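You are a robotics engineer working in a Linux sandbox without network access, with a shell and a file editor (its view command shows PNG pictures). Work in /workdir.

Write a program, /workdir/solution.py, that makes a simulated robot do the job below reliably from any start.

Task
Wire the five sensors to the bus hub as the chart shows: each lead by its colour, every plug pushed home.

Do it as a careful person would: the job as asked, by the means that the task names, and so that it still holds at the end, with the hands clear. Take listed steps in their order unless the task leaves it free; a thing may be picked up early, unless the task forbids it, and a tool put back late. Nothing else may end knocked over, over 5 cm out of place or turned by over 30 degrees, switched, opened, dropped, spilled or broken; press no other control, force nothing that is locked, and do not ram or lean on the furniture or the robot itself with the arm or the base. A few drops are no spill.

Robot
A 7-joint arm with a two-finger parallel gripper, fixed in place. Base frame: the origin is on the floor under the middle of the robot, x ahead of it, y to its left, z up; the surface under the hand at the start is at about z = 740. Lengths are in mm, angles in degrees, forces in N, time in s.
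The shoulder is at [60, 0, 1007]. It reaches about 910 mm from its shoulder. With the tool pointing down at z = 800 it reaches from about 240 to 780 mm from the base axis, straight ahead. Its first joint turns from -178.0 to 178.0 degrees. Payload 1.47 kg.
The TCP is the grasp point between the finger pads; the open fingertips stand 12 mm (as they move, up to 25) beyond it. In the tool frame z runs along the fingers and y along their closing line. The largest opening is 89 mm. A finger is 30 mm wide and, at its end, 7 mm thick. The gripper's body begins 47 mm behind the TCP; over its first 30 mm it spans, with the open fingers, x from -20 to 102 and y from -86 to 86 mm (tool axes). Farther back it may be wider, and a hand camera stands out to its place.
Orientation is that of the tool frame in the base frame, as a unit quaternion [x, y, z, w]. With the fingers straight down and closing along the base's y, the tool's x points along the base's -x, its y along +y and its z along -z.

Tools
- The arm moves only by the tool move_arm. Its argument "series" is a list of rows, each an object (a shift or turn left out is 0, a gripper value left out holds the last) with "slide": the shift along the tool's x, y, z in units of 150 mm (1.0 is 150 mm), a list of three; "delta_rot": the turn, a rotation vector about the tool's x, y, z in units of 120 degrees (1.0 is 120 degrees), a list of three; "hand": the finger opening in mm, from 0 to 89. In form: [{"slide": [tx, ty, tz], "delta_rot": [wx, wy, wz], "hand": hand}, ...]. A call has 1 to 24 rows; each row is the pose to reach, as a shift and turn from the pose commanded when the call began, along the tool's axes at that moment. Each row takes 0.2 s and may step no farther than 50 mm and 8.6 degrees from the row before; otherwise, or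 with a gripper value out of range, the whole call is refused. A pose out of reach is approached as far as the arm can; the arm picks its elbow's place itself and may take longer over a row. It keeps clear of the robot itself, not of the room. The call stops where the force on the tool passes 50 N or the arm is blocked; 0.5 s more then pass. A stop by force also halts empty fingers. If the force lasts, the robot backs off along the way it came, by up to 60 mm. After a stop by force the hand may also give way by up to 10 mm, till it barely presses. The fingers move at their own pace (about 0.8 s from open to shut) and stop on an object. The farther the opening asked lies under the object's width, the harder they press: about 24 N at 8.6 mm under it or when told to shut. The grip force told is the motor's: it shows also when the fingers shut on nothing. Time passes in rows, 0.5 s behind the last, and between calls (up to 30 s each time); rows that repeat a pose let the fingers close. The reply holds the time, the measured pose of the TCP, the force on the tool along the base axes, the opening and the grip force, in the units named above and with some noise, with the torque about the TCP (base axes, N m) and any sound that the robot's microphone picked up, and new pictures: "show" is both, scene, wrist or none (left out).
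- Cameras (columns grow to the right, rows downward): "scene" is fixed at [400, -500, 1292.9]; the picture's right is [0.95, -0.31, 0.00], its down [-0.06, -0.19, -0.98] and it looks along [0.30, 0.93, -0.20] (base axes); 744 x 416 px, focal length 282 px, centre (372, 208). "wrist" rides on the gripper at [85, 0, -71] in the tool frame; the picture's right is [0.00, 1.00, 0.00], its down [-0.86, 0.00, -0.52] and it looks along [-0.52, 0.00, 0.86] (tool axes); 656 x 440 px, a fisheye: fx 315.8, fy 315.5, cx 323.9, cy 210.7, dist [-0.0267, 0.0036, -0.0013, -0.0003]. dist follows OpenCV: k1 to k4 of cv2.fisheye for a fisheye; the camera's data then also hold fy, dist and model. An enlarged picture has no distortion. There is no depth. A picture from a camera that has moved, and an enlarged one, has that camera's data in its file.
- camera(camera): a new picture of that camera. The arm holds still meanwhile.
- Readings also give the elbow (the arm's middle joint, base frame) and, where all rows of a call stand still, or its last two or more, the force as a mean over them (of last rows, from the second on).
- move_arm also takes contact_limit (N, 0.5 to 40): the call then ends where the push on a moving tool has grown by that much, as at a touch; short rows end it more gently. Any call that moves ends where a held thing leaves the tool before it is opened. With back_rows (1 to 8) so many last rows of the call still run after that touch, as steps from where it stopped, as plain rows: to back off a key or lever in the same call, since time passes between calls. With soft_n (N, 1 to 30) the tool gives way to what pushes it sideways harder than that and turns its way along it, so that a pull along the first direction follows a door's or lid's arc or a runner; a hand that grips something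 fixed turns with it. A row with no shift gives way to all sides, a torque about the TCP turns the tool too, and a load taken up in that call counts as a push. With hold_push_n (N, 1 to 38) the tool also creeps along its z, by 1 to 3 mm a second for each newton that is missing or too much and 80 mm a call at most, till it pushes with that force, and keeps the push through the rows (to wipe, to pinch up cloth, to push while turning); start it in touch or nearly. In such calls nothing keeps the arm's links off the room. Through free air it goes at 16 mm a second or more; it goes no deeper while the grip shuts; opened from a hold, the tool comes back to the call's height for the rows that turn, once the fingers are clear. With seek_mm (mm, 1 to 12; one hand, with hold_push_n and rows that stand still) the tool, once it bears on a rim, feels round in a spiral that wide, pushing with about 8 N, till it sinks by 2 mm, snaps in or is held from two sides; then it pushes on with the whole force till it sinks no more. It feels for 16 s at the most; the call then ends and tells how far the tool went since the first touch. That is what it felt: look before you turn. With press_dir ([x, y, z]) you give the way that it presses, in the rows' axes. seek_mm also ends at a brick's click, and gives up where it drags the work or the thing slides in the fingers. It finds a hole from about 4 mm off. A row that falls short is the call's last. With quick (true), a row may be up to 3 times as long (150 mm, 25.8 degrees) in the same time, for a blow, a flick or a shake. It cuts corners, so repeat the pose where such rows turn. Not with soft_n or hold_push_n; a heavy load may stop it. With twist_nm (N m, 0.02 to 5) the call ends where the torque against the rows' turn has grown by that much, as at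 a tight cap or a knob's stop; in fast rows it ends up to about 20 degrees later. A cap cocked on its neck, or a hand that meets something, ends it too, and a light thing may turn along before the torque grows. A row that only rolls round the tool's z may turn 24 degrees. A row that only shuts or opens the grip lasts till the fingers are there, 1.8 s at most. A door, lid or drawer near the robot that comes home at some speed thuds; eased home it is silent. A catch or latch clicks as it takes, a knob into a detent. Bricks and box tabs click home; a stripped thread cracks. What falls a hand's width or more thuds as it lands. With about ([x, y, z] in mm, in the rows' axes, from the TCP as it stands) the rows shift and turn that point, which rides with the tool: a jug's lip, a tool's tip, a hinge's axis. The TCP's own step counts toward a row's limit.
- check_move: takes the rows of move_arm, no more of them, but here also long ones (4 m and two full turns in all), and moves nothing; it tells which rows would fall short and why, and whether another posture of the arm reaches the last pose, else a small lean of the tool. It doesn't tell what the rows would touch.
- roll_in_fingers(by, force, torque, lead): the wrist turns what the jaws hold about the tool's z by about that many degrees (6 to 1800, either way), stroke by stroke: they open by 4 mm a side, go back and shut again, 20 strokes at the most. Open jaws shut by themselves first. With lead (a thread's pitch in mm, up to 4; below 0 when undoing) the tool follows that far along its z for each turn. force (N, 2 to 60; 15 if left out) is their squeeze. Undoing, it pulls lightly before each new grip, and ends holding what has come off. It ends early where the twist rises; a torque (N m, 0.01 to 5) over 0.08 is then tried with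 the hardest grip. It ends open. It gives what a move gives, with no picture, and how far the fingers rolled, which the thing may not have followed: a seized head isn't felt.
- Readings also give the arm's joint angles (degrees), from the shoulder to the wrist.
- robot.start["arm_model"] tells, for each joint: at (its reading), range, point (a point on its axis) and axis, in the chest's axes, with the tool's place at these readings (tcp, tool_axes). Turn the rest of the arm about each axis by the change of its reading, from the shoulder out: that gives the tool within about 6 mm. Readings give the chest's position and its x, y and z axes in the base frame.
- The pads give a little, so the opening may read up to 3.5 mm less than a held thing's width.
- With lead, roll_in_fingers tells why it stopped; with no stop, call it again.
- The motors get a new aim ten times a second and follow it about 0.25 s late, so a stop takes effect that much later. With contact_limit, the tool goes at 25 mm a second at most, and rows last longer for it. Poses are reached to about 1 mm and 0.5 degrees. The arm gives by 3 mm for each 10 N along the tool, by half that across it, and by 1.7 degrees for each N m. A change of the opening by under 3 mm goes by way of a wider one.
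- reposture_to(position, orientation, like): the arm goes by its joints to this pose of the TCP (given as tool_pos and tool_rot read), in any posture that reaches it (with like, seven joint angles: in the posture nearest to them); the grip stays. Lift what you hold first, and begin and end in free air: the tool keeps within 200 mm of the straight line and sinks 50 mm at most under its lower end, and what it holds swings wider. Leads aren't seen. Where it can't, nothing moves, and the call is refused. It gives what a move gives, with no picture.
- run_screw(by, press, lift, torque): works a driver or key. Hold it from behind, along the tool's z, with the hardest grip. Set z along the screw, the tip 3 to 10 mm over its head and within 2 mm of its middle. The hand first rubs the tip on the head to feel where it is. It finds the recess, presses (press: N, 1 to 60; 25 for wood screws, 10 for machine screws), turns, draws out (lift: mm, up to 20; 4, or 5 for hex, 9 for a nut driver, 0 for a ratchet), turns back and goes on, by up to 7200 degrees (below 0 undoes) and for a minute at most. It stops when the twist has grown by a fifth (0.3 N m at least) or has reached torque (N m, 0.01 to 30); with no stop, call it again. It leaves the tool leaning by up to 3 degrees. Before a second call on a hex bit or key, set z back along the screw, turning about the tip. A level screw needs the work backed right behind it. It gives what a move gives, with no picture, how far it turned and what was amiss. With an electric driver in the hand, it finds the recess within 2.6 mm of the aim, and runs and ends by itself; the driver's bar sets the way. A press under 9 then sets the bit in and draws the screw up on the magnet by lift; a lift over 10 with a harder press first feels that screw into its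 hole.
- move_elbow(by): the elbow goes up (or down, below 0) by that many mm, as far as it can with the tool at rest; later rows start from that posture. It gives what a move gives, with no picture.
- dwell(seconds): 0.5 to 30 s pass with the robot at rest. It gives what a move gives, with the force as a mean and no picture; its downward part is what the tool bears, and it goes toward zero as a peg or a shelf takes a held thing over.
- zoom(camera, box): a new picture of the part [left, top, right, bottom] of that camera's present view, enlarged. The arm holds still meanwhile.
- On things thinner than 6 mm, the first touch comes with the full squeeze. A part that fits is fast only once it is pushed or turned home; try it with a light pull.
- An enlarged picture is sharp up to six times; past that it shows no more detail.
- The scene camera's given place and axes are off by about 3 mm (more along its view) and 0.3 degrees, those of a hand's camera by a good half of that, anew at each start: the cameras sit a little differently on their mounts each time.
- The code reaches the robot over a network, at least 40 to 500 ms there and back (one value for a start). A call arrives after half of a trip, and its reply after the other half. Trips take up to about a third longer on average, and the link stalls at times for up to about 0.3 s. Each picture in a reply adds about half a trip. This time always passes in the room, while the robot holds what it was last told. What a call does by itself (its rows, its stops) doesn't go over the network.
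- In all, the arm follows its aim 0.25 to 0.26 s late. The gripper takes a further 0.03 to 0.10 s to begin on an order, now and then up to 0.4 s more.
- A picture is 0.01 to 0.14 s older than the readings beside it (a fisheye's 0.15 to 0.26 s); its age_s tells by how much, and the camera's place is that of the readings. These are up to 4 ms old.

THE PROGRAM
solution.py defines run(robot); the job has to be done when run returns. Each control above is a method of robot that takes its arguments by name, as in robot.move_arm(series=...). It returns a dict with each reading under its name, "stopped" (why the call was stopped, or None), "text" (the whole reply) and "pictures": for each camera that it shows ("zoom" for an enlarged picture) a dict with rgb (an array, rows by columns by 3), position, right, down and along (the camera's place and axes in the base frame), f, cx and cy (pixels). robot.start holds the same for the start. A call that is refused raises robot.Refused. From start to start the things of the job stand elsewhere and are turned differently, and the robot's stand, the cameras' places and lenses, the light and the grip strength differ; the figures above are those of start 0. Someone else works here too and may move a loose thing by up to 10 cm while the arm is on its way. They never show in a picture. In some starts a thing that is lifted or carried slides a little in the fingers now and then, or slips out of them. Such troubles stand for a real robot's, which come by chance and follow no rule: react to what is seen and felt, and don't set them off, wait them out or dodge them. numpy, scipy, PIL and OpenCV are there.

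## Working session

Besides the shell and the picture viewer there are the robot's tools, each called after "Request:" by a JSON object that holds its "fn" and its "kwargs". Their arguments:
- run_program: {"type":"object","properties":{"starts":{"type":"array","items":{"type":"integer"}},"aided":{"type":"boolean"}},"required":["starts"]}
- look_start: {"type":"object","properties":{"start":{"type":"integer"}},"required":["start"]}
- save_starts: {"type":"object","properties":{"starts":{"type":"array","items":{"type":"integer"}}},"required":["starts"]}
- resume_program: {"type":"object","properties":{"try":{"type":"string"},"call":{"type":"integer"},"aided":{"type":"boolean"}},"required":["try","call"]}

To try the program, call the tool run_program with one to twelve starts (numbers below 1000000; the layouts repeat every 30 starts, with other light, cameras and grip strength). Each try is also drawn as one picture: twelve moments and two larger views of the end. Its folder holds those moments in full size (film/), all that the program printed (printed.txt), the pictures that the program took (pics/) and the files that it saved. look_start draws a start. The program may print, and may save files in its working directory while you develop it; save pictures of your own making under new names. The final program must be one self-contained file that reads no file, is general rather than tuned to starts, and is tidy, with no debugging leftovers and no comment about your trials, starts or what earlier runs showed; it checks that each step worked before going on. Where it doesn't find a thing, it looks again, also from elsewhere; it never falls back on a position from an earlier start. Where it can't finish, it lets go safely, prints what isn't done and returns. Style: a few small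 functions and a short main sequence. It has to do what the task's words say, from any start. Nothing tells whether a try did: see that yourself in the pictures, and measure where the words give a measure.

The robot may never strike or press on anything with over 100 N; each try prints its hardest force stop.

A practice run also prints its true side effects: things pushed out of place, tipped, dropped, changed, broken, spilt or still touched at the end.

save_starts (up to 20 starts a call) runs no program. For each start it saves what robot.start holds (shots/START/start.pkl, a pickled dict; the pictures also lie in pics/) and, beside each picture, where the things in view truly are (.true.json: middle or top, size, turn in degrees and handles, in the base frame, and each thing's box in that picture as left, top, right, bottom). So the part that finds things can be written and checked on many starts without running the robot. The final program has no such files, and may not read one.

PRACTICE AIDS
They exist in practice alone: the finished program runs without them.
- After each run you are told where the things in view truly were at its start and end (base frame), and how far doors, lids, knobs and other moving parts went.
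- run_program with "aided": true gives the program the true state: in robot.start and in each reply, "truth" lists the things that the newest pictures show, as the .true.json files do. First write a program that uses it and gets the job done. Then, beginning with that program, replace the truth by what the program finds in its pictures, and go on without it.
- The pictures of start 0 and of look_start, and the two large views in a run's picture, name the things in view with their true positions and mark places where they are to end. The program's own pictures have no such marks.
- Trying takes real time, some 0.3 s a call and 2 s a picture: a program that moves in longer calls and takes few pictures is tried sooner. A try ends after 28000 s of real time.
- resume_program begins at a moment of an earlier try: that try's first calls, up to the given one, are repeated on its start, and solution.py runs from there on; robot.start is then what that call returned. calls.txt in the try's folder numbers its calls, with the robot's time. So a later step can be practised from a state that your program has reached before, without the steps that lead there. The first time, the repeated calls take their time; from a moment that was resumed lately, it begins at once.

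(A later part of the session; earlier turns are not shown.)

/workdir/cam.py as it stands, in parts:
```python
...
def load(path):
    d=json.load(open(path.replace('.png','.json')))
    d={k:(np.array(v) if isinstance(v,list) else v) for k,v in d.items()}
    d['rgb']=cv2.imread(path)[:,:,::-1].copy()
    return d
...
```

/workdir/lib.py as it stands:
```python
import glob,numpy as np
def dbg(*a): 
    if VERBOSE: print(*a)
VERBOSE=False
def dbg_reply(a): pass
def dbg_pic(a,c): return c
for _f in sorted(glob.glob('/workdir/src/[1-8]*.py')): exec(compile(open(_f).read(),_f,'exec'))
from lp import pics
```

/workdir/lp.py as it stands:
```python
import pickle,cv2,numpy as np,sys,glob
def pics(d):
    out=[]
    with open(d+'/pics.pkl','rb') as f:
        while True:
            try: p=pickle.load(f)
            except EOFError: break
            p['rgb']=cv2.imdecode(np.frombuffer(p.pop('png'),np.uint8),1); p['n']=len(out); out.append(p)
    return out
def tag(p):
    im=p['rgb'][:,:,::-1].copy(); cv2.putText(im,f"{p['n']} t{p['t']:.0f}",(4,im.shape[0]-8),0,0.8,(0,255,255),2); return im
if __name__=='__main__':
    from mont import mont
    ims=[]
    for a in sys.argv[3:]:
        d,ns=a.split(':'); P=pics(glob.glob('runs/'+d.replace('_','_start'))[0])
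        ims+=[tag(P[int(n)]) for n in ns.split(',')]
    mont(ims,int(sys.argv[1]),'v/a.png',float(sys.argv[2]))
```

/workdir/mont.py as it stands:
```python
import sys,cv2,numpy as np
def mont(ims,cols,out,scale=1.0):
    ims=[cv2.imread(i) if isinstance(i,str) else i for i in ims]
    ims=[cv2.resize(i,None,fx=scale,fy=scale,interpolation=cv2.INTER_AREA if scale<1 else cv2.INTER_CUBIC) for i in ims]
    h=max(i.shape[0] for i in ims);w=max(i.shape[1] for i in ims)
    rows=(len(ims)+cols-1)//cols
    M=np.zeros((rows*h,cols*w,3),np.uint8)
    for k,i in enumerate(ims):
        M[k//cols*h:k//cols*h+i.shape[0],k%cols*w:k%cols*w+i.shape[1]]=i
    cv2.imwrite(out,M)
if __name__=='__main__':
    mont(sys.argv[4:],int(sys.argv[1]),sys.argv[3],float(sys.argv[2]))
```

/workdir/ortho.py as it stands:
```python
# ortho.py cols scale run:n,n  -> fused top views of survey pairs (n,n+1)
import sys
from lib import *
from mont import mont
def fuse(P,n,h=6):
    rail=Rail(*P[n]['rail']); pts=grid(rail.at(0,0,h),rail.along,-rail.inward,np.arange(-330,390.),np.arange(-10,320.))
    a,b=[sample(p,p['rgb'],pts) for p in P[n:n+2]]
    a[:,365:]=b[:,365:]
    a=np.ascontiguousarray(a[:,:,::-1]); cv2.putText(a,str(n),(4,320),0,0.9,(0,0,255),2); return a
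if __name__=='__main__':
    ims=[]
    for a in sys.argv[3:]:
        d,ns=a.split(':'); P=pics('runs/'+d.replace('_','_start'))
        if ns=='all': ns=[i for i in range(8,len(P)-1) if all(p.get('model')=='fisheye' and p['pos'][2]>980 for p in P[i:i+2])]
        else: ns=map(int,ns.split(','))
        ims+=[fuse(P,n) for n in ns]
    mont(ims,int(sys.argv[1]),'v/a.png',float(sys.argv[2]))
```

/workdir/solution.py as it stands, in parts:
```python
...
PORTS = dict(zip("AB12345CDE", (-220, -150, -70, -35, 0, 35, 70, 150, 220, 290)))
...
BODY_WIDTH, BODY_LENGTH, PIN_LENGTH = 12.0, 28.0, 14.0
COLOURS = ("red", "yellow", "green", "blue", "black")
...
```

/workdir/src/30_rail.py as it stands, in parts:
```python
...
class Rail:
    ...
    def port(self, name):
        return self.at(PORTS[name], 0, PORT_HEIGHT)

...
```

View /workdir/v/a.png

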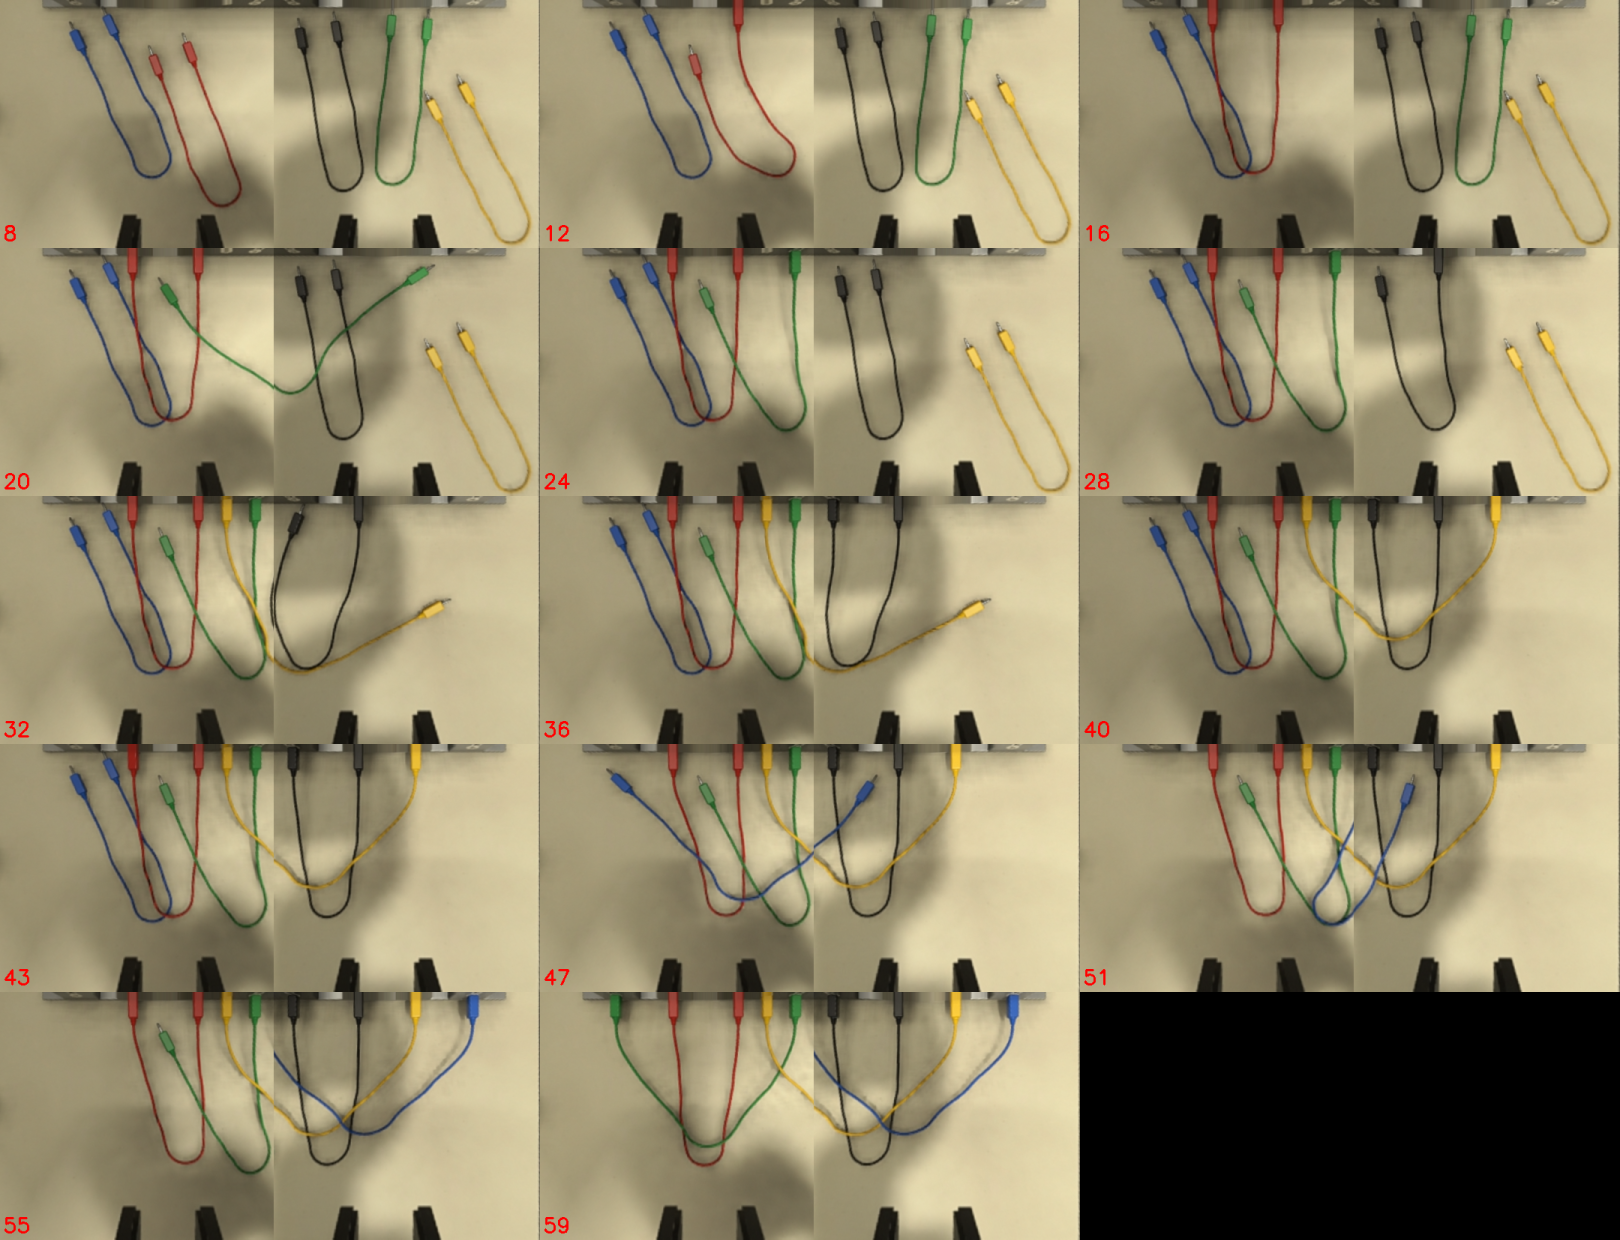

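```bash
cd /workdir && cat > uniq.py <<'E'
import sys
from lib import *
from mont import mont
from ortho import fuse
ims=[]
for d in sys.argv[3:]:
    P=pics('runs/'+d.replace('_','_start')); last=None
    for n in range(8,len(P)-1):
        if not all(p.get('model')=='fisheye' and p['pos'][2]>980 for p in P[n:n+2]): continue
        key=np.array(sorted(t['centre'] for t in P[n]['truth'] if 'plug' in t['name']))
        if last is not None and key.shape==last.shape and abs(key-last).max()<5: continue
        last=key; ims.append(fuse(P,n))
mont(ims,int(sys.argv[1]),'v/a.png',float(sys.argv[2]))
E
python uniq.py 4 0.56 009_31 009_33 009_43; python - <<'E'
import pickle
lay=pickle.load(open('/workdir/lay.pkl','rb'))
for i in range(30):
    L=lay[i][2]
    print(i,round(lay[i][1]),' '.join(c[:3]+''.join(f"({s:.0f},{d:.0f},{h:.0f})" for s,d,h in L[c]) for c in ('blue','red','black','green','yellow')))
E
```

```text
0 45 blu(-232,30,25)(-188,11,25) red(-127,63,21)(-82,45,21) bla(69,26,10)(116,17,10) gre(192,10,-6)(240,14,-6) yel(241,122,27)(285,101,27)
1 45 blu(-257,55,12)(-210,45,12) red(-74,24,-16)(-27,36,-16) bla(24,70,-6)(72,76,-6) gre(151,57,-11)(197,67,-11) yel(282,22,-29)(324,45,-29)
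2 45 blu(-200,115,-9)(-154,123,-9) red(-122,45,19)(-77,31,17) bla(4,16,-12)(47,25,-15) gre(111,31,-31)(151,56,-31) yel(241,140,22)(285,121,22)
3 0 blu(-235,71,-4)(-187,74,-4) red(-114,46,2)(-66,45,2) bla(-18,24,-8)(30,31,-8) gre(90,103,2)(138,102,2) yel(210,139,-15)(256,151,-15)
4 45 blu(-212,109,9)(-165,101,9) red(-64,135,20)(-18,119,20) bla(-5,19,-7)(43,25,-7) gre(118,31,-2)(166,34,-2) yel(269,32,-1)(317,32,-1)
5 45 blu(-266,59,7)(-218,53,7) red(-84,114,23)(-40,94,28) bla(-8,23,-6)(42,50,2) gre(124,48,-15)(170,60,-15) yel(195,180,11)(242,170,11)
6 45 blu(-373,102,2)(-325,100,2) red(-227,114,-24)(-182,133,-24) bla(-138,95,-2)(-90,97,-2) gre(-51,112,28)(-7,89,20) yel(84,68,-3)(132,71,-3)
7 45 blu(-246,104,20)(-201,87,20) red(-115,69,24)(-70,50,24) bla(-21,65,30)(20,41,30) gre(29,167,-4)(77,171,-4) yel(232,60,-8)(280,65,-8)
8 0 blu(-228,49,31)(-186,23,38) red(-122,13,-27)(-77,29,-17) bla(-9,101,19)(37,85,19) gre(98,94,16)(145,81,16) yel(199,117,25)(243,97,25)
9 45 blu(-259,38,-5)(-212,42,-5) red(-85,65,13)(-39,62,10) bla(57,23,-13)(104,39,-21) gre(107,113,-24)(151,132,-24) yel(207,23,-15)(254,36,-15)
10 45 blu(-193,120,3)(-145,118,3) red(-95,13,-18)(-50,27,-18) bla(17,101,-23)(61,119,-23) gre(95,16,-16)(141,30,-16) yel(228,39,11)(277,30,11)
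11 45 blu(-198,137,32)(-160,107,37) red(-97,84,-10)(-54,108,-18) bla(-8,19,5)(39,15,5) gre(108,76,-6)(156,82,-6) yel(277,55,-10)(324,63,-10)
12 45 blu(-169,72,-27)(-127,93,-27) red(-85,31,-3)(-37,34,-3) bla(70,14,-3)(117,27,-1) gre(93,94,-7)(140,86,4) yel(219,190,-29)(241,188,-26)
13 45 blu(-228,98,16)(-182,84,16) red(-88,134,20)(-43,118,20) bla(-26,22,8)(22,15,8) gre(150,69,-5)(198,73,-5) yel(139,134,-2)(188,135,-2)
14 45 blu(-154,48,36)(-115,19,37) red(-76,104,-30)(-35,128,-30) bla(29,35,5)(77,31,5) gre(139,90,11)(182,95,0) yel(283,40,-16)(331,50,-19)
15 45 blu(-230,111,-11)(-183,120,-11) red(-110,44,21)(-65,26,21) bla(-16,89,1)(32,87,1) gre(83,61,-3)(132,63,-4) yel(205,66,-31)(241,95,-28)
16 45 blu(-222,57,18)(-180,51,16) red(-133,9,-2)(-86,10,-1) bla(19,58,3)(67,55,3) gre(112,77,6)(160,72,6) yel(215,32,19)(260,16,19)
17 45 blu(-267,19,-38)(-229,49,-38) red(-119,27,-28)(-76,49,-28) bla(35,29,13)(83,19,13) gre(156,85,-16)(203,97,-19) yel(266,48,-22)(311,66,-22)
18 45 blu(-248,50,-23)(-205,69,-23) red(-92,105,-20)(-47,121,-20) bla(74,25,-1)(122,25,-1) gre(33,144,-14)(81,156,-14) yel(271,64,23)(316,45,23)
19 45 blu(-250,30,8)(-202,23,8) red(-100,34,-9)(-52,41,-9) bla(24,17,-17)(69,31,-17) gre(130,127,30)(171,102,30) yel(287,29,13)(334,17,13)
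20 0 blu(-171,107,6)(-123,102,6) red(-82,13,-15)(-35,25,-15) bla(5,49,-10)(52,57,-10) gre(132,29,16)(166,25,16) yel(247,36,-17)(292,53,-19)
21 45 blu(-235,98,26)(-191,76,26) red(-84,137,29)(-38,123,29) bla(24,100,6)(70,86,7) gre(118,58,27)(159,33,31) yel(206,54,-4)(263,76,0)
22 45 blu(-237,19,1)(-189,20,0) red(-92,60,-24)(-49,83,-31) bla(-18,22,-24)(26,42,-24) gre(120,29,15)(168,22,14) yel(255,61,-15)(303,65,-13)
23 45 blu(-180,52,-27)(-137,74,-27) red(-107,6,-28)(-64,28,-28) bla(30,33,-17)(76,47,-17) gre(78,140,11)(126,133,11) yel(231,107,-30)(272,133,-35)
24 45 blu(-242,83,-23)(-199,101,-23) red(-69,132,11)(-22,124,11) bla(-44,41,33)(-4,15,33) gre(171,55,8)(218,49,8) yel(137,164,8)(185,157,8)
25 45 blu(-240,52,-5)(-192,56,-5) red(-88,17,-15)(-42,29,-15) bla(3,87,2)(51,86,2) gre(99,61,-5)(147,65,-5) yel(236,131,-19)(281,147,-19)
26 45 blu(-269,15,-20)(-224,30,-20) red(-132,83,15)(-86,70,15) bla(-33,77,26)(11,56,26) gre(131,54,5)(168,19,17) yel(184,127,7)(231,122,6)
27 45 blu(-211,111,-15)(-165,123,-15) red(-116,89,14)(-69,77,14) bla(35,78,0)(83,78,0) gre(143,73,25)(187,51,24) yel(271,64,-28)(312,89,-25)
28 0 blu(-193,146,-26)(-150,167,-26) red(-108,111,24)(-64,91,24) bla(-52,23,-23)(-8,42,-23) gre(97,56,9)(145,48,9) yel(260,24,5)(308,19,5)
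29 45 blu(-216,33,36)(-174,9,35) red(-108,14,-17)(-56,49,-21) bla(-35,108,5)(13,104,5) gre(99,89,0)(147,89,0) yel(198,92,34)(237,66,34)
```

View /workdir/v/a.png

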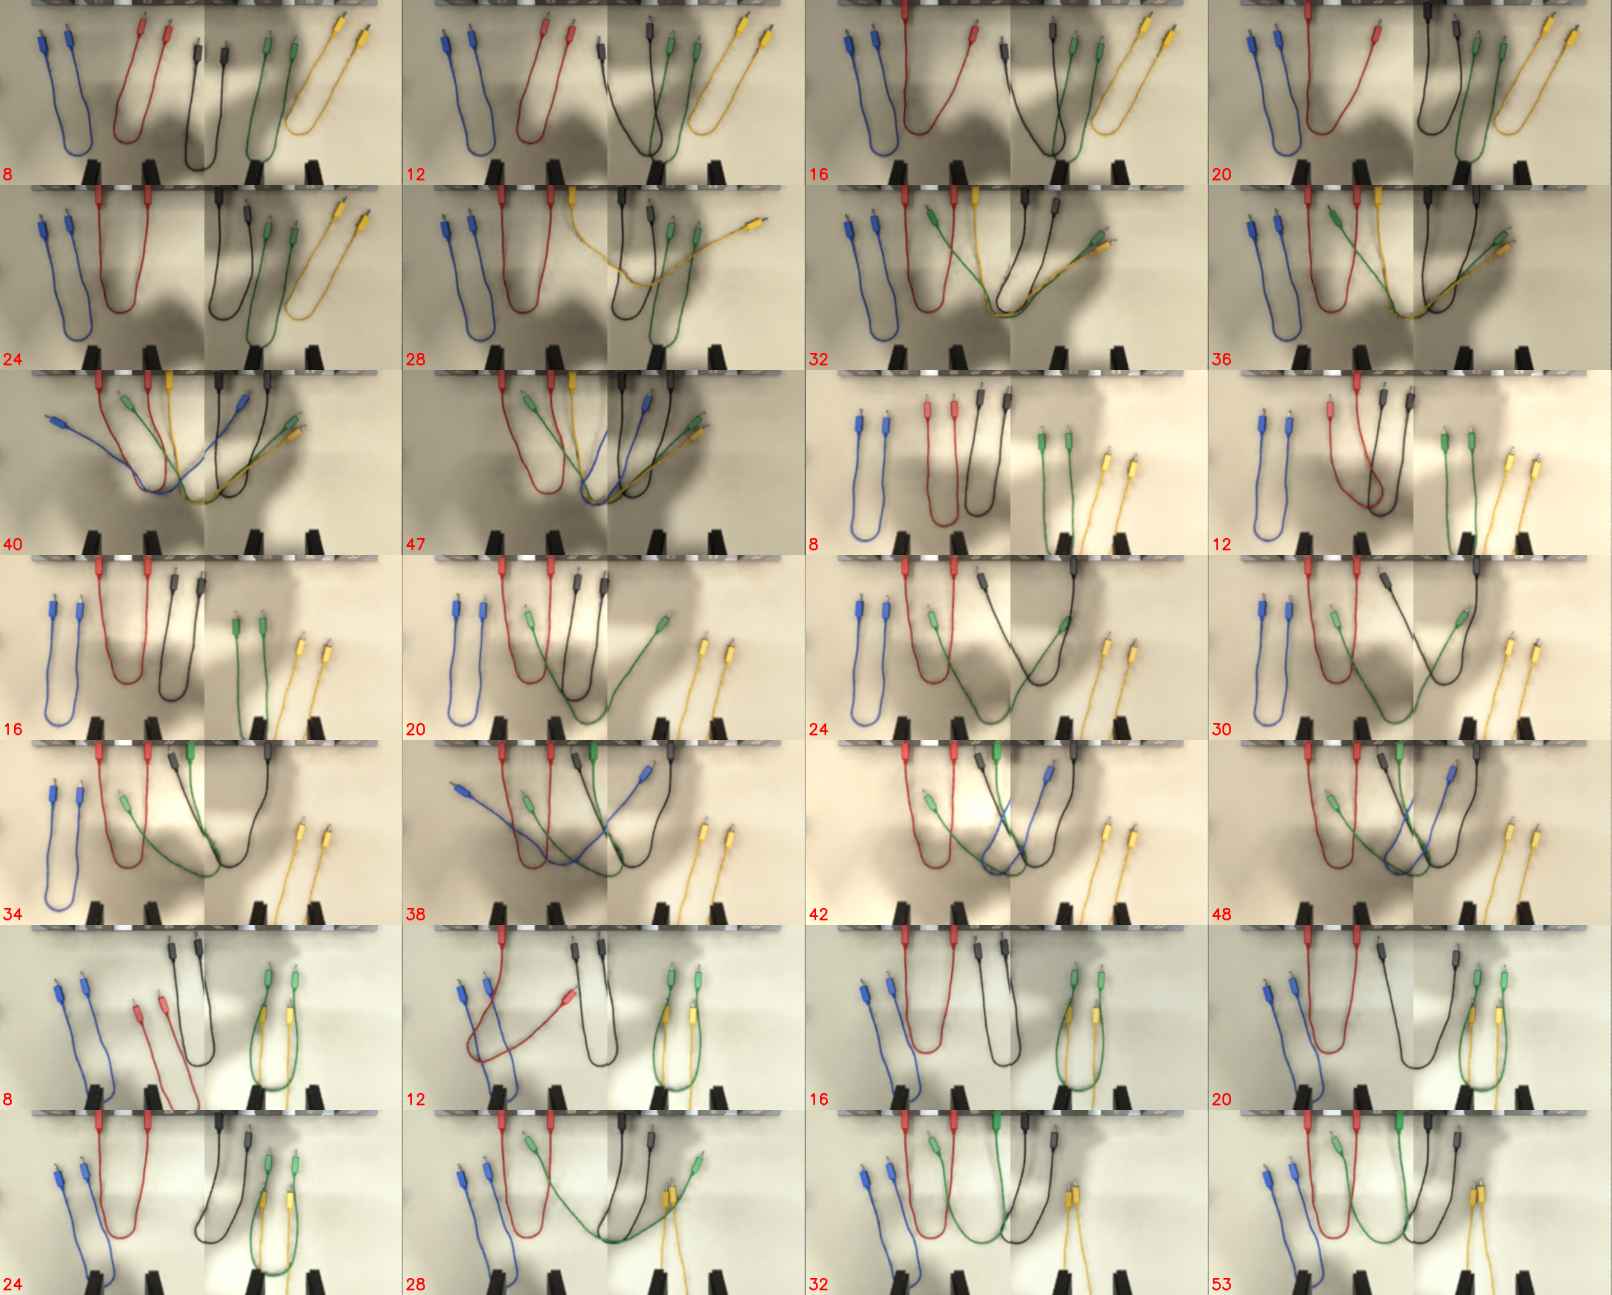

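```bash
cd /workdir && cp src/60_plan.py old_60_plan.py && cat > src/60_plan.py <<'E'

# ---------------------------------------------------------------- the order of the moves
# A plug's place is a complex number here: its middle along the rail + 1j * out from the rail's face.
# Arrays run over (state, lead, end); "laid" counts when each end was last moved, so what lies on top.

LEG = 220.0
SEATED_OUT = BODY_LENGTH / 2
RESTS = np.array([along + 1j * out for along in (-255, -185, -110, -50, 0, 50, 110, 185, 255) for out in (52, 105)])


def leg_lines(ends):
    """Each plug and its cable as far as the bend of the lead's V, as a line through five points."""
    span = ends[..., 1:] - ends[..., :1]
    across = np.exp(1j * np.angle(np.where(span.real < 0, -span, span)))
    depth = np.sqrt(np.maximum(LEG ** 2 - abs(span) ** 2 / 4, 60 ** 2))
    bend = ends[..., :1] + span / 2 + across * (1j * depth + [-22, 22])
    knee = np.where(ends.imag == SEATED_OUT, ends + 70j, (ends + bend) / 2)
    t = np.array([-0.08, 0.12, 0.35, 0.6, 1.0])
    return (np.stack([ends, knee, bend], -1) @ [(1 - t) ** 2, 2 * t * (1 - t), t ** 2]).astype(np.complex64)


def gaps(points, starts, stops):
    offset = (points - starts) / (stops - starts + 1e-3)
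    return abs(stops - starts) * abs(offset - np.clip(offset.real, 0, 1))


def crowding(ends, lines, lead, end):
    """The cost of what lies in the fingers' way at a plug: seated plugs and their raised cables most."""
    seated = (ends.imag == SEATED_OUT)[..., None]
    clear, weight = np.where(seated, (38, 34, 30, 22), (32, 22, 22, 22)), np.where(seated, (10, 8, 5, 2), (4, 1, 1, 1))
    tip, tail = lines[:, lead, end, 0], lines[:, lead, end, 1]
    gap = np.min([gaps((tip + part * (tail - tip))[:, None, None, None], lines[..., :-1], lines[..., 1:])
                  for part in (0.3, 0.7)], 0)
    cost = (weight * np.clip((clear - gap) / 12, 0, 1)).max(-1)
    return cost.sum((1, 2)) - cost[:, lead, end]


def hooking(lines, laid, lead, end, travel):
    """The cost of taking a plug so far while other leads lie across its cable."""
    start, stop = lines[:, lead, end, 1, None, None], lines[:, lead, end, -1, None, None]
    near, far = (lines[..., 1] - start) / (stop - start), (lines[..., -1] - start) / (stop - start)
    crossing = near.real + (far.real - near.real) * near.imag / (near.imag - far.imag + 1e-6)
    above = (near.imag * far.imag < 0) & (crossing > -0.1) & (laid >= laid[:, lead, end, None, None])
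    above[:, lead] = False
    return (above * np.clip(1.1 - crossing, 0, 1)).sum((1, 2)) * (0.3 + travel / 50)


def sweeping(ends, before, after, lead, end):
    """The cost of the loose plugs that a lead's trailing leg and its bend run into."""
    pivot = ends[:, lead, 1 - end, None, None]
    old, new = before[:, lead, 1 - end, -1, None, None], after[:, lead, 1 - end, -1, None, None]
    lever = ends - pivot + 1e-3
    old_angle, new_angle = np.angle((old - pivot) / lever), np.angle((new - pivot) / lever)
    pushed = (old_angle * new_angle < 0) & (abs(old_angle - new_angle) < 2) & (abs(lever) < LEG + 15)
    cost = pushed * np.minimum(1 + abs(lever * new_angle) / 20, 4) + np.clip((80 - gaps(ends, old, new)) / 30, 0, 1.5)
    cost[:, lead] = 0
    return (cost * (ends.imag != SEATED_OUT)).sum((1, 2))


def stretching(ends, lead, end, goal):
    span = (goal - ends[:, lead, 1 - end]) * (2 * end - 1)
    return (np.maximum(abs(span) - 290, 0) / 40) ** 2 + 6 * (span.real < 0.5 * abs(span))


def moves_of(ends, laid, lead, end, port):
    """For each state, a plug's move to its port and to the best rests: (state, goal, cost) arrays."""
    state = np.flatnonzero(ends[:, lead, end] != port)
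    lines = leg_lines(ends[state])
    lifting = crowding(ends[state], lines, lead, end)
    goals, costs = np.r_[port, RESTS], []
    for goal in goals:
        moved = ends[state]
        moved[:, lead, end] = goal
        after = leg_lines(moved)
        costs.append(1 + lifting + hooking(lines, laid[state], lead, end, abs(goal - ends[state, lead, end]))
                     + sweeping(moved, lines, after, lead, end) + stretching(moved, lead, end, goal)
                     + (0.2 + crowding(moved, after, lead, end) if goal != port else 0))
    costs = np.array(costs)
    chosen = np.vstack([np.zeros(len(state), int), 1 + np.argsort(costs[1:], 0)[:7]])
    return np.tile(state, len(chosen)), goals[chosen].ravel(), np.take_along_axis(costs, chosen, 0).ravel()


def outlook(ends, laid, ports):
    """A guess at the cost of the moves that are left."""
    lines, cost = leg_lines(ends), 0
    for plug in np.ndindex(ports.shape):
        place = ends[(slice(None), *plug)]
        cost = cost + (place != ports[plug]) * (
            1 + crowding(ends, lines, *plug) + hooking(lines, laid, *plug, abs(ports[plug] - place))
            + np.minimum(stretching(ends, *plug, ports[plug]), 1.2))
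    return cost


def plan_moves(ends, laid, ports, width=80):
    """Beam search for the cheapest list of (lead, end, goal) that brings every plug to its port."""
    ends, laid, spent, moves = ends[None], laid[None], np.zeros(1), [[]]
    best_cost, best = np.inf, []
    while len(ends):
        options = [np.broadcast_arrays(*plug, *moves_of(ends, laid, *plug, ports[plug])) for plug in np.ndindex(ports.shape)]
        lead, end, state, goal, cost = map(np.concatenate, zip(*options))
        ends, laid, spent, rows = ends[state], laid[state], spent[state] + cost, np.arange(len(state))
        ends[rows, lead, end], laid[rows, lead, end] = goal, laid.max() + 1
        left = (ends != ports).sum((1, 2))
        order = np.argsort(spent + outlook(ends, laid, ports))
        order = order[np.sort(np.unique(ends[order].reshape(len(ends), -1), axis=0, return_index=True)[1])]
        keep = order[(spent + left)[order] < best_cost][:width]
        moves = [moves[state[k]] + [(lead[k], end[k], goal[k])] for k in keep]
        ends, laid, spent = ends[keep], laid[keep], spent[keep]
        for done in np.flatnonzero(left[keep] == 0):
            best_cost, best = spent[done], moves[done]
        if (left[keep] == 0).all():
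            break
    dbg('plan', round(best_cost, 1), len(best), ' '.join(f"{COLOURS[l][:3]}{'LR'[e]}" + (f"({g.real:.0f},{g.imag:.0f})" if g.imag != 14 else '') for l, e, g in best))  #DBG
    return best
E
cat > t_plan.py <<'E'
import lib,pickle,time,sys
from lib import *
lib.VERBOSE=True
lay=pickle.load(open('lay.pkl','rb'))
W={'red':'B1','yellow':'2D','green':'A3','blue':'4E','black':'5C'}
ports=np.array([[PORTS[p]+14j for p in W[c]] for c in COLOURS],complex)
def start(i):
    L=lay[i][2]; return np.array([[s+14*np.sin(np.radians(h))+1j*(d+14*np.cos(np.radians(h))) for s,d,h in L[c]] for c in COLOURS])
if __name__=='__main__':
  for i in eval(sys.argv[1]):
    t=time.time(); print(i,end=' '); plan_moves(start(i),np.zeros((5,2)),ports,int(sys.argv[2]))
  print(time.time()-t)
E
python t_plan.py 'range(30)' 80
```

```text
Still running in the background as job /tmp/bash_jobs.1000/d37d592ff180 (pid 2754).
```

```bash
cd /workdir; cat /tmp/bash_jobs.1000/d37d592ff180/stdout | cut -c1-200; cat /tmp/bash_jobs.1000/d37d592ff180/stderr | tail; ps aux | grep t_plan | head
```

```text
agent     2882  0.0  0.0   4320  2632 ?        S    19:03   0:00 grep t_plan
```

```bash
cd /workdir && kill -- -$(cat /tmp/bash_jobs.1000/d37d592ff180/pid); timeout 100 python -u t_plan.py 'range(4)' 80
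```

```text
0 
```

```bash
cd /workdir && python - <<'E'
s=open('src/60_plan.py').read()
i=s.index('def moves_of'); 
s=s[:i]+'''def move_cost(ends, laid, lead, end, goals):
    """The cost of a plug's move from each state to each of the goals."""
    lines = leg_lines(ends)
    state = np.repeat(np.arange(len(ends)), len(goals))
    moved, goal = ends[state], np.tile(goals, len(ends))
    moved[:, lead, end] = goal
    after = leg_lines(moved)
    cost = (1 + crowding(ends, lines, lead, end)[state] + stretching(moved, lead, end, goal)
            + hooking(lines, laid, lead, end)[state] * (15 + abs(goal - ends[state, lead, end]))
            + sweeping(moved, lines[state], after, lead, end)
            + (goal.imag != SEATED_OUT) * (0.2 + crowding(moved, after, lead, end)))
    return cost.reshape(len(ends), len(goals))


def outlook(ends, laid, ports):
    """A guess at how troublesome the moves are that are left."""
    lines, cost = leg_lines(ends), 0
    for plug in np.ndindex(ports.shape):
        travel = abs(ports[plug] - ends[(slice(None), *plug)])
        cost = cost + (travel > 0) * (crowding(ends, lines, *plug) + hooking(lines, laid, *plug) * (15 + travel)
                                      + np.minimum(stretching(ends, *plug, ports[plug]), 1.2))
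    return cost


def next_plans(plans, ports, to_port):
    """The plans that are one move longer: to a plug's port, or to one of the best rests."""
    ends, laid = np.array([plan.ends for plan in plans]), np.array([plan.laid for plan in plans])
    for plug in np.ndindex(ports.shape):
        loose = np.flatnonzero(ends[(slice(None), *plug)] != ports[plug])
        goals = np.array([ports[plug]]) if to_port else RESTS
        for state, costs in zip(loose, move_cost(ends[loose], laid[loose], *plug, goals)):
            for choice in np.argsort(costs)[:6]:
                plan = Plan(plans[state].cost + costs[choice], ends[state].copy(), laid[state].copy(),
                            plans[state].moves + [(*plug, goals[choice])])
                plan.ends[plug], plan.laid[plug] = goals[choice], plan.laid.max() + 1
                yield plan


def best_plans(plans, ports, width=50):
    ends, laid = np.array([plan.ends for plan in plans]), np.array([plan.laid for plan in plans])
    kept = {}
    for index in np.argsort([plan.cost for plan in plans] + outlook(ends, laid, ports)):
        kept.setdefault(ends[index].tobytes(), plans[index])
    return list(kept.values())[:width]


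def plan_moves(ends, laid, ports):
    """Beam search for the cheapest list of (lead, end, goal) that brings every plug to its port."""
    plans = [Plan(0.0, ends, laid, [])]
    for _ in range(np.sum(ends != ports)):
        seated = list(next_plans(plans, ports, True))
        for _ in range(2):
            plans = best_plans(list(next_plans(plans, ports, False)), ports)
            seated += next_plans(plans, ports, True)
        plans = best_plans(seated, ports)
    dbg('plan', round(plans[0].cost, 1), len(plans[0].moves), ' '.join(f"{COLOURS[l][:3]}{'LR'[e]}" + (f"({g.real:.0f},{g.imag:.0f})" if g.imag != 14 else '') for l, e, g in plans[0].moves))  #DBG
    return plans[0].moves
'''
s=s.replace('''def hooking(lines, laid, lead, end, travel):
    """The cost of taking a plug so far while other leads lie across its cable."""''','''def hooking(lines, laid, lead, end):
    """The cost, for each mm that a plug is taken, of the other leads that lie across its cable."""''').replace(".sum((1, 2)) * (0.3 + travel / 50)",".sum((1, 2)) / 50")
s=s.replace("LEG = 220.0\n",'Plan = namedtuple("Plan", "cost ends laid moves")\nLEG = 220.0\n')
open('src/60_plan.py','w').write(s)
E
sed -i 's/,ports,int(sys.argv\[2\]))/,ports)/' t_plan.py
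(OMP_NUM_THREADS=1 timeout 280 python -u t_plan.py 'range(15)' > /tmp/a.txt & OMP_NUM_THREADS=1 timeout 280 python -u t_plan.py 'range(15,30)' > /tmp/b.txt; wait); cat /tmp/a.txt /tmp/b.txt
```

```text
0 plan 27.9 15 redR bluR(-185,105) redL greL(0,105) greR(50,105) blaR greL(-110,52) greR blaL yelL yelR bluR(-185,105) bluL bluR greL
1 plan 27.6 16 blaR(110,52) blaL redL redR bluR(-110,52) greR greL yelL(110,105) yelR yelL bluL(-255,105) bluR(110,105) bluL bluR blaR(110,52) blaR
2 plan 29.2 17 greR(185,52) greL(110,52) blaR blaL redR yelL(0,52) greR(255,105) yelR yelL redL(-110,52) greL(-110,105) greR bluR(110,105) bluL bluR greL redL
3 plan 25.3 15 bluL(-255,52) redL redR blaR(110,52) blaL greL(-110,52) greR blaR yelR(255,105) yelL bluR(-185,105) yelR bluL bluR greL
4 plan 30.6 19 blaL(-50,52) greL(-110,52) greR blaR(185,105) blaL blaR greL(-50,52) yelL(185,52) yelR bluR(-110,105) bluL(-255,105) redL bluL(-255,52) redR(-110,52) greL bluL yelL bluR redR
5 plan 26.4 16 blaR(50,52) blaR(255,105) blaL bluL(-255,52) redL(-110,52) redR greL(-110,105) greR blaR yelR(255,105) yelL yelR bluL bluR greL redL
6 plan 22.0 14 yelR greR(0,52) blaR blaL(110,52) redR(-110,52) redL greL greR yelL blaL bluR(-110,105) bluL bluR redR
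7 plan 22.5 17 blaR yelL(50,105) yelR bluL(-255,52) blaL(110,52) redL redR greL(-110,52) greR yelL bluR(50,105) greL bluL(-110,52) bluR(110,105) bluL bluR blaL
8 plan 30.0 18 yelR(255,52) redR bluR(-185,105) yelL(185,52) yelR blaR(110,52) blaL redL greL(-110,52) greR yelL bluL(-255,105) bluR(110,105) bluL bluR greL blaR(110,52) blaR
9 plan 23.4 13 redL redR greL(-110,105) greR(0,105) blaR blaL bluR(-185,105) greR yelL bluL yelR bluR greL
10 plan 31.3 18 bluL(-255,105) bluR(0,52) redL redR yelL(185,52) greL yelR bluR(-110,52) greR blaR(110,52) blaL bluL(-255,52) yelL bluR(110,105) bluL bluR blaR(110,52) blaR
11 plan 33.4 18 bluL(-185,105) bluL(-255,52) redL redR(-110,52) yelL(185,52) yelR greL(-50,52) blaR(110,52) blaL greR blaR bluL yelL(-50,105) bluR greL(-110,105) yelL greL redR
12 plan 33.8 15 blaR(110,52) blaL bluL(-255,105) yelR redL redR(-50,52) greL(-110,52) greR greL blaR bluR(-110,105) bluL bluR redR yelL
13 plan 30.4 18 redR(110,105) greR(255,52) redL redR blaR(110,52) blaL yelL greR bluL(-255,52) bluR(-110,52) greL yelR bluL(-255,105) bluR(110,105) bluL bluR blaR(110,52) blaR
14 plan 32.4 18 greL(0,105) bluR(-110,105) blaR blaL bluL(-255,52) greR(185,105) redL greL(-50,52) greR bluL yelL(110,52) bluR redR(-110,52) greL yelR(185,105) yelL yelR redR
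3.69730544090271
15 plan 26.1 18 redL(-185,52) yelR(255,105) redR greL(-110,105) yelL(185,52) yelR blaR(185,105) greR blaR(110,52) blaL(50,52) yelL redL(-110,52) blaR blaL bluL bluR greL redL
16 plan 21.9 13 greL(-110,105) greR(-50,105) blaR blaL yelL greR redR redL(-110,52) bluL yelR bluR greL redL
17 plan 25.1 15 blaR(110,52) blaL redL(-185,52) redR greL(-110,105) greR yelL(185,52) yelR yelL blaR redL(-110,52) bluL bluR greL redL
18 plan 24.6 15 blaL(50,52) bluL(-255,52) blaR redL yelL(110,105) redR greL(-110,52) yelR greR bluR(-185,105) yelL blaL bluL bluR greL
19 plan 26.5 16 blaR(110,52) yelL(185,52) yelR redR(50,105) redL redR blaL greL(-110,52) greR bluR(-185,105) yelL bluL bluR greL blaR(110,52) blaR
20 plan 28.5 16 bluL(-255,105) redL greL(-110,52) blaR(110,52) blaL greR(0,52) greL bluR(-110,105) redR blaR greR yelL bluR(-110,52) yelR bluL bluR
21 plan 35.8 17 yelR(255,52) greL(-110,52) greR bluL(-255,105) blaR bluR(-185,52) blaL yelL redR(110,105) yelR redL(-185,105) bluL redR bluR greL(-255,52) redL greL
22 plan 32.7 17 blaR(50,52) redR(0,105) redL redR greL(110,52) greR(185,105) blaR greL(-110,105) blaL yelL greR(110,52) greR bluR(-185,105) yelR bluL bluR greL
23 plan 28.1 16 greL(-110,105) greR(-50,105) blaR blaL yelL(110,52) bluL(-255,52) yelR bluR(-185,105) greR redR yelL redL(-110,52) bluL bluR greL redL
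24 plan 29.4 17 redL redR blaR(110,52) greL(185,105) blaL yelL bluR(-110,52) yelR(110,105) greR greL yelR bluL(-255,105) bluR(110,105) bluL bluR blaR(110,52) blaR
25 plan 26.6 15 redL greL(-110,105) greR(-50,105) blaR blaL yelL(0,105) yelR redR bluR(-185,105) yelL bluL bluR greL(-185,105) greR greL
26 plan 35.0 17 greL(110,105) greR(255,52) blaR greL(110,52) blaL redR redL yelL greL(185,105) greR bluR(-255,52) bluL greL(-255,105) yelR(255,105) yelR bluR greL
27 plan 26.1 18 redL(-185,52) yelL(255,105) redR greL(-110,52) greR(0,52) blaR yelL(110,105) yelR blaL(110,52) greR yelL bluR(110,105) bluL bluR blaL redL(-255,105) greL redL
28 plan 29.2 19 blaL(-110,52) redR(-50,105) redL greR(185,105) blaR greL(-110,105) greR greL(-50,52) yelL(50,52) yelR blaL(110,52) redR(-110,52) greL yelL bluR(110,105) bluL bluR blaL redR
29 plan 28.6 16 greL(50,105) redR redL(-255,105) greR(110,52) blaR greL(-110,52) greR greL(-110,105) blaL yelL yelR bluL redL(-110,52) bluR greL redL
4.888489007949829
```

```bash
cd /workdir && cat > d_plan.py <<'E'
import sys,lib
from t_plan import *
from mont import mont
lib.VERBOSE=False
COL=[(0,0,220),(0,190,230),(0,160,0),(220,80,0),(0,0,0)]
def draw(ends,txt):
    im=np.full((165,390,3),235,np.uint8); L=leg_lines(ends)
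    f=lambda z:np.stack([(z.real+390)/2,(z.imag+10)/2],-1).round().astype(np.int32)
    for p in PORTS.values(): cv2.circle(im,tuple(f(np.array(p+0j)).tolist()),2,(120,120,120),-1)
    for i in range(5):
        cv2.polylines(im,[f(np.r_[L[i,0],L[i,1,::-1]])],False,COL[i],1,cv2.LINE_AA)
        for e in (0,1): cv2.polylines(im,[f(L[i,e,:2])],False,COL[i],5)
    cv2.putText(im,txt,(3,160),0,0.45,(0,0,0),1,cv2.LINE_AA); return im
def replay(ends,moves):
    ims=[];laid=np.zeros((5,2)); tot=0
    for l,e,g in moves:
        E=ends[None];L=leg_lines(E);M=E.copy();M[0,l,e]=g;A=leg_lines(M)
        c=[crowding(E,L,l,e)[0],stretching(M,l,e,g)[0],hooking(L,laid[None],l,e)[0]*(15+abs(g-ends[l,e])),sweeping(M,L,A,l,e)[0],(g.imag!=14)*crowding(M,A,l,e)[0]]
        tot+=sum(c)
        ims.append(draw(ends,f"{COLOURS[l]}{'LR'[e]} "+' '.join(f'{n}{x:.1f}' for n,x in zip(('cr','st','ho','sw','la'),c) if x>0.05)))
        ends=M[0];laid[l,e]=laid.max()+1
    return ims+[draw(ends,f'end {tot:.1f}')]
if __name__=='__main__':
    ims=[]
    for a in sys.argv[1:]:
        i,_,m=a.partition(':'); E=start(int(i))
        if m:
            moves=[]
            for w in m.split():
                l=[c[:3] for c in COLOURS].index(w[:3]);e='LR'.index(w[3]); moves.append((l,e,complex(*eval(w[4:])) if w[4:] else ports[l,e]))
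        else: moves=plan_moves(E,np.zeros((5,2)),ports)
        ims+=replay(E,moves)
    mont(ims,4,'v/a.png',1.0)
E
python d_plan.py '0:redR redL greL(-110,52) greR blaR yelL blaL yelR bluR(110,52) bluL bluR greL' 1
```

```text
(no output)
```

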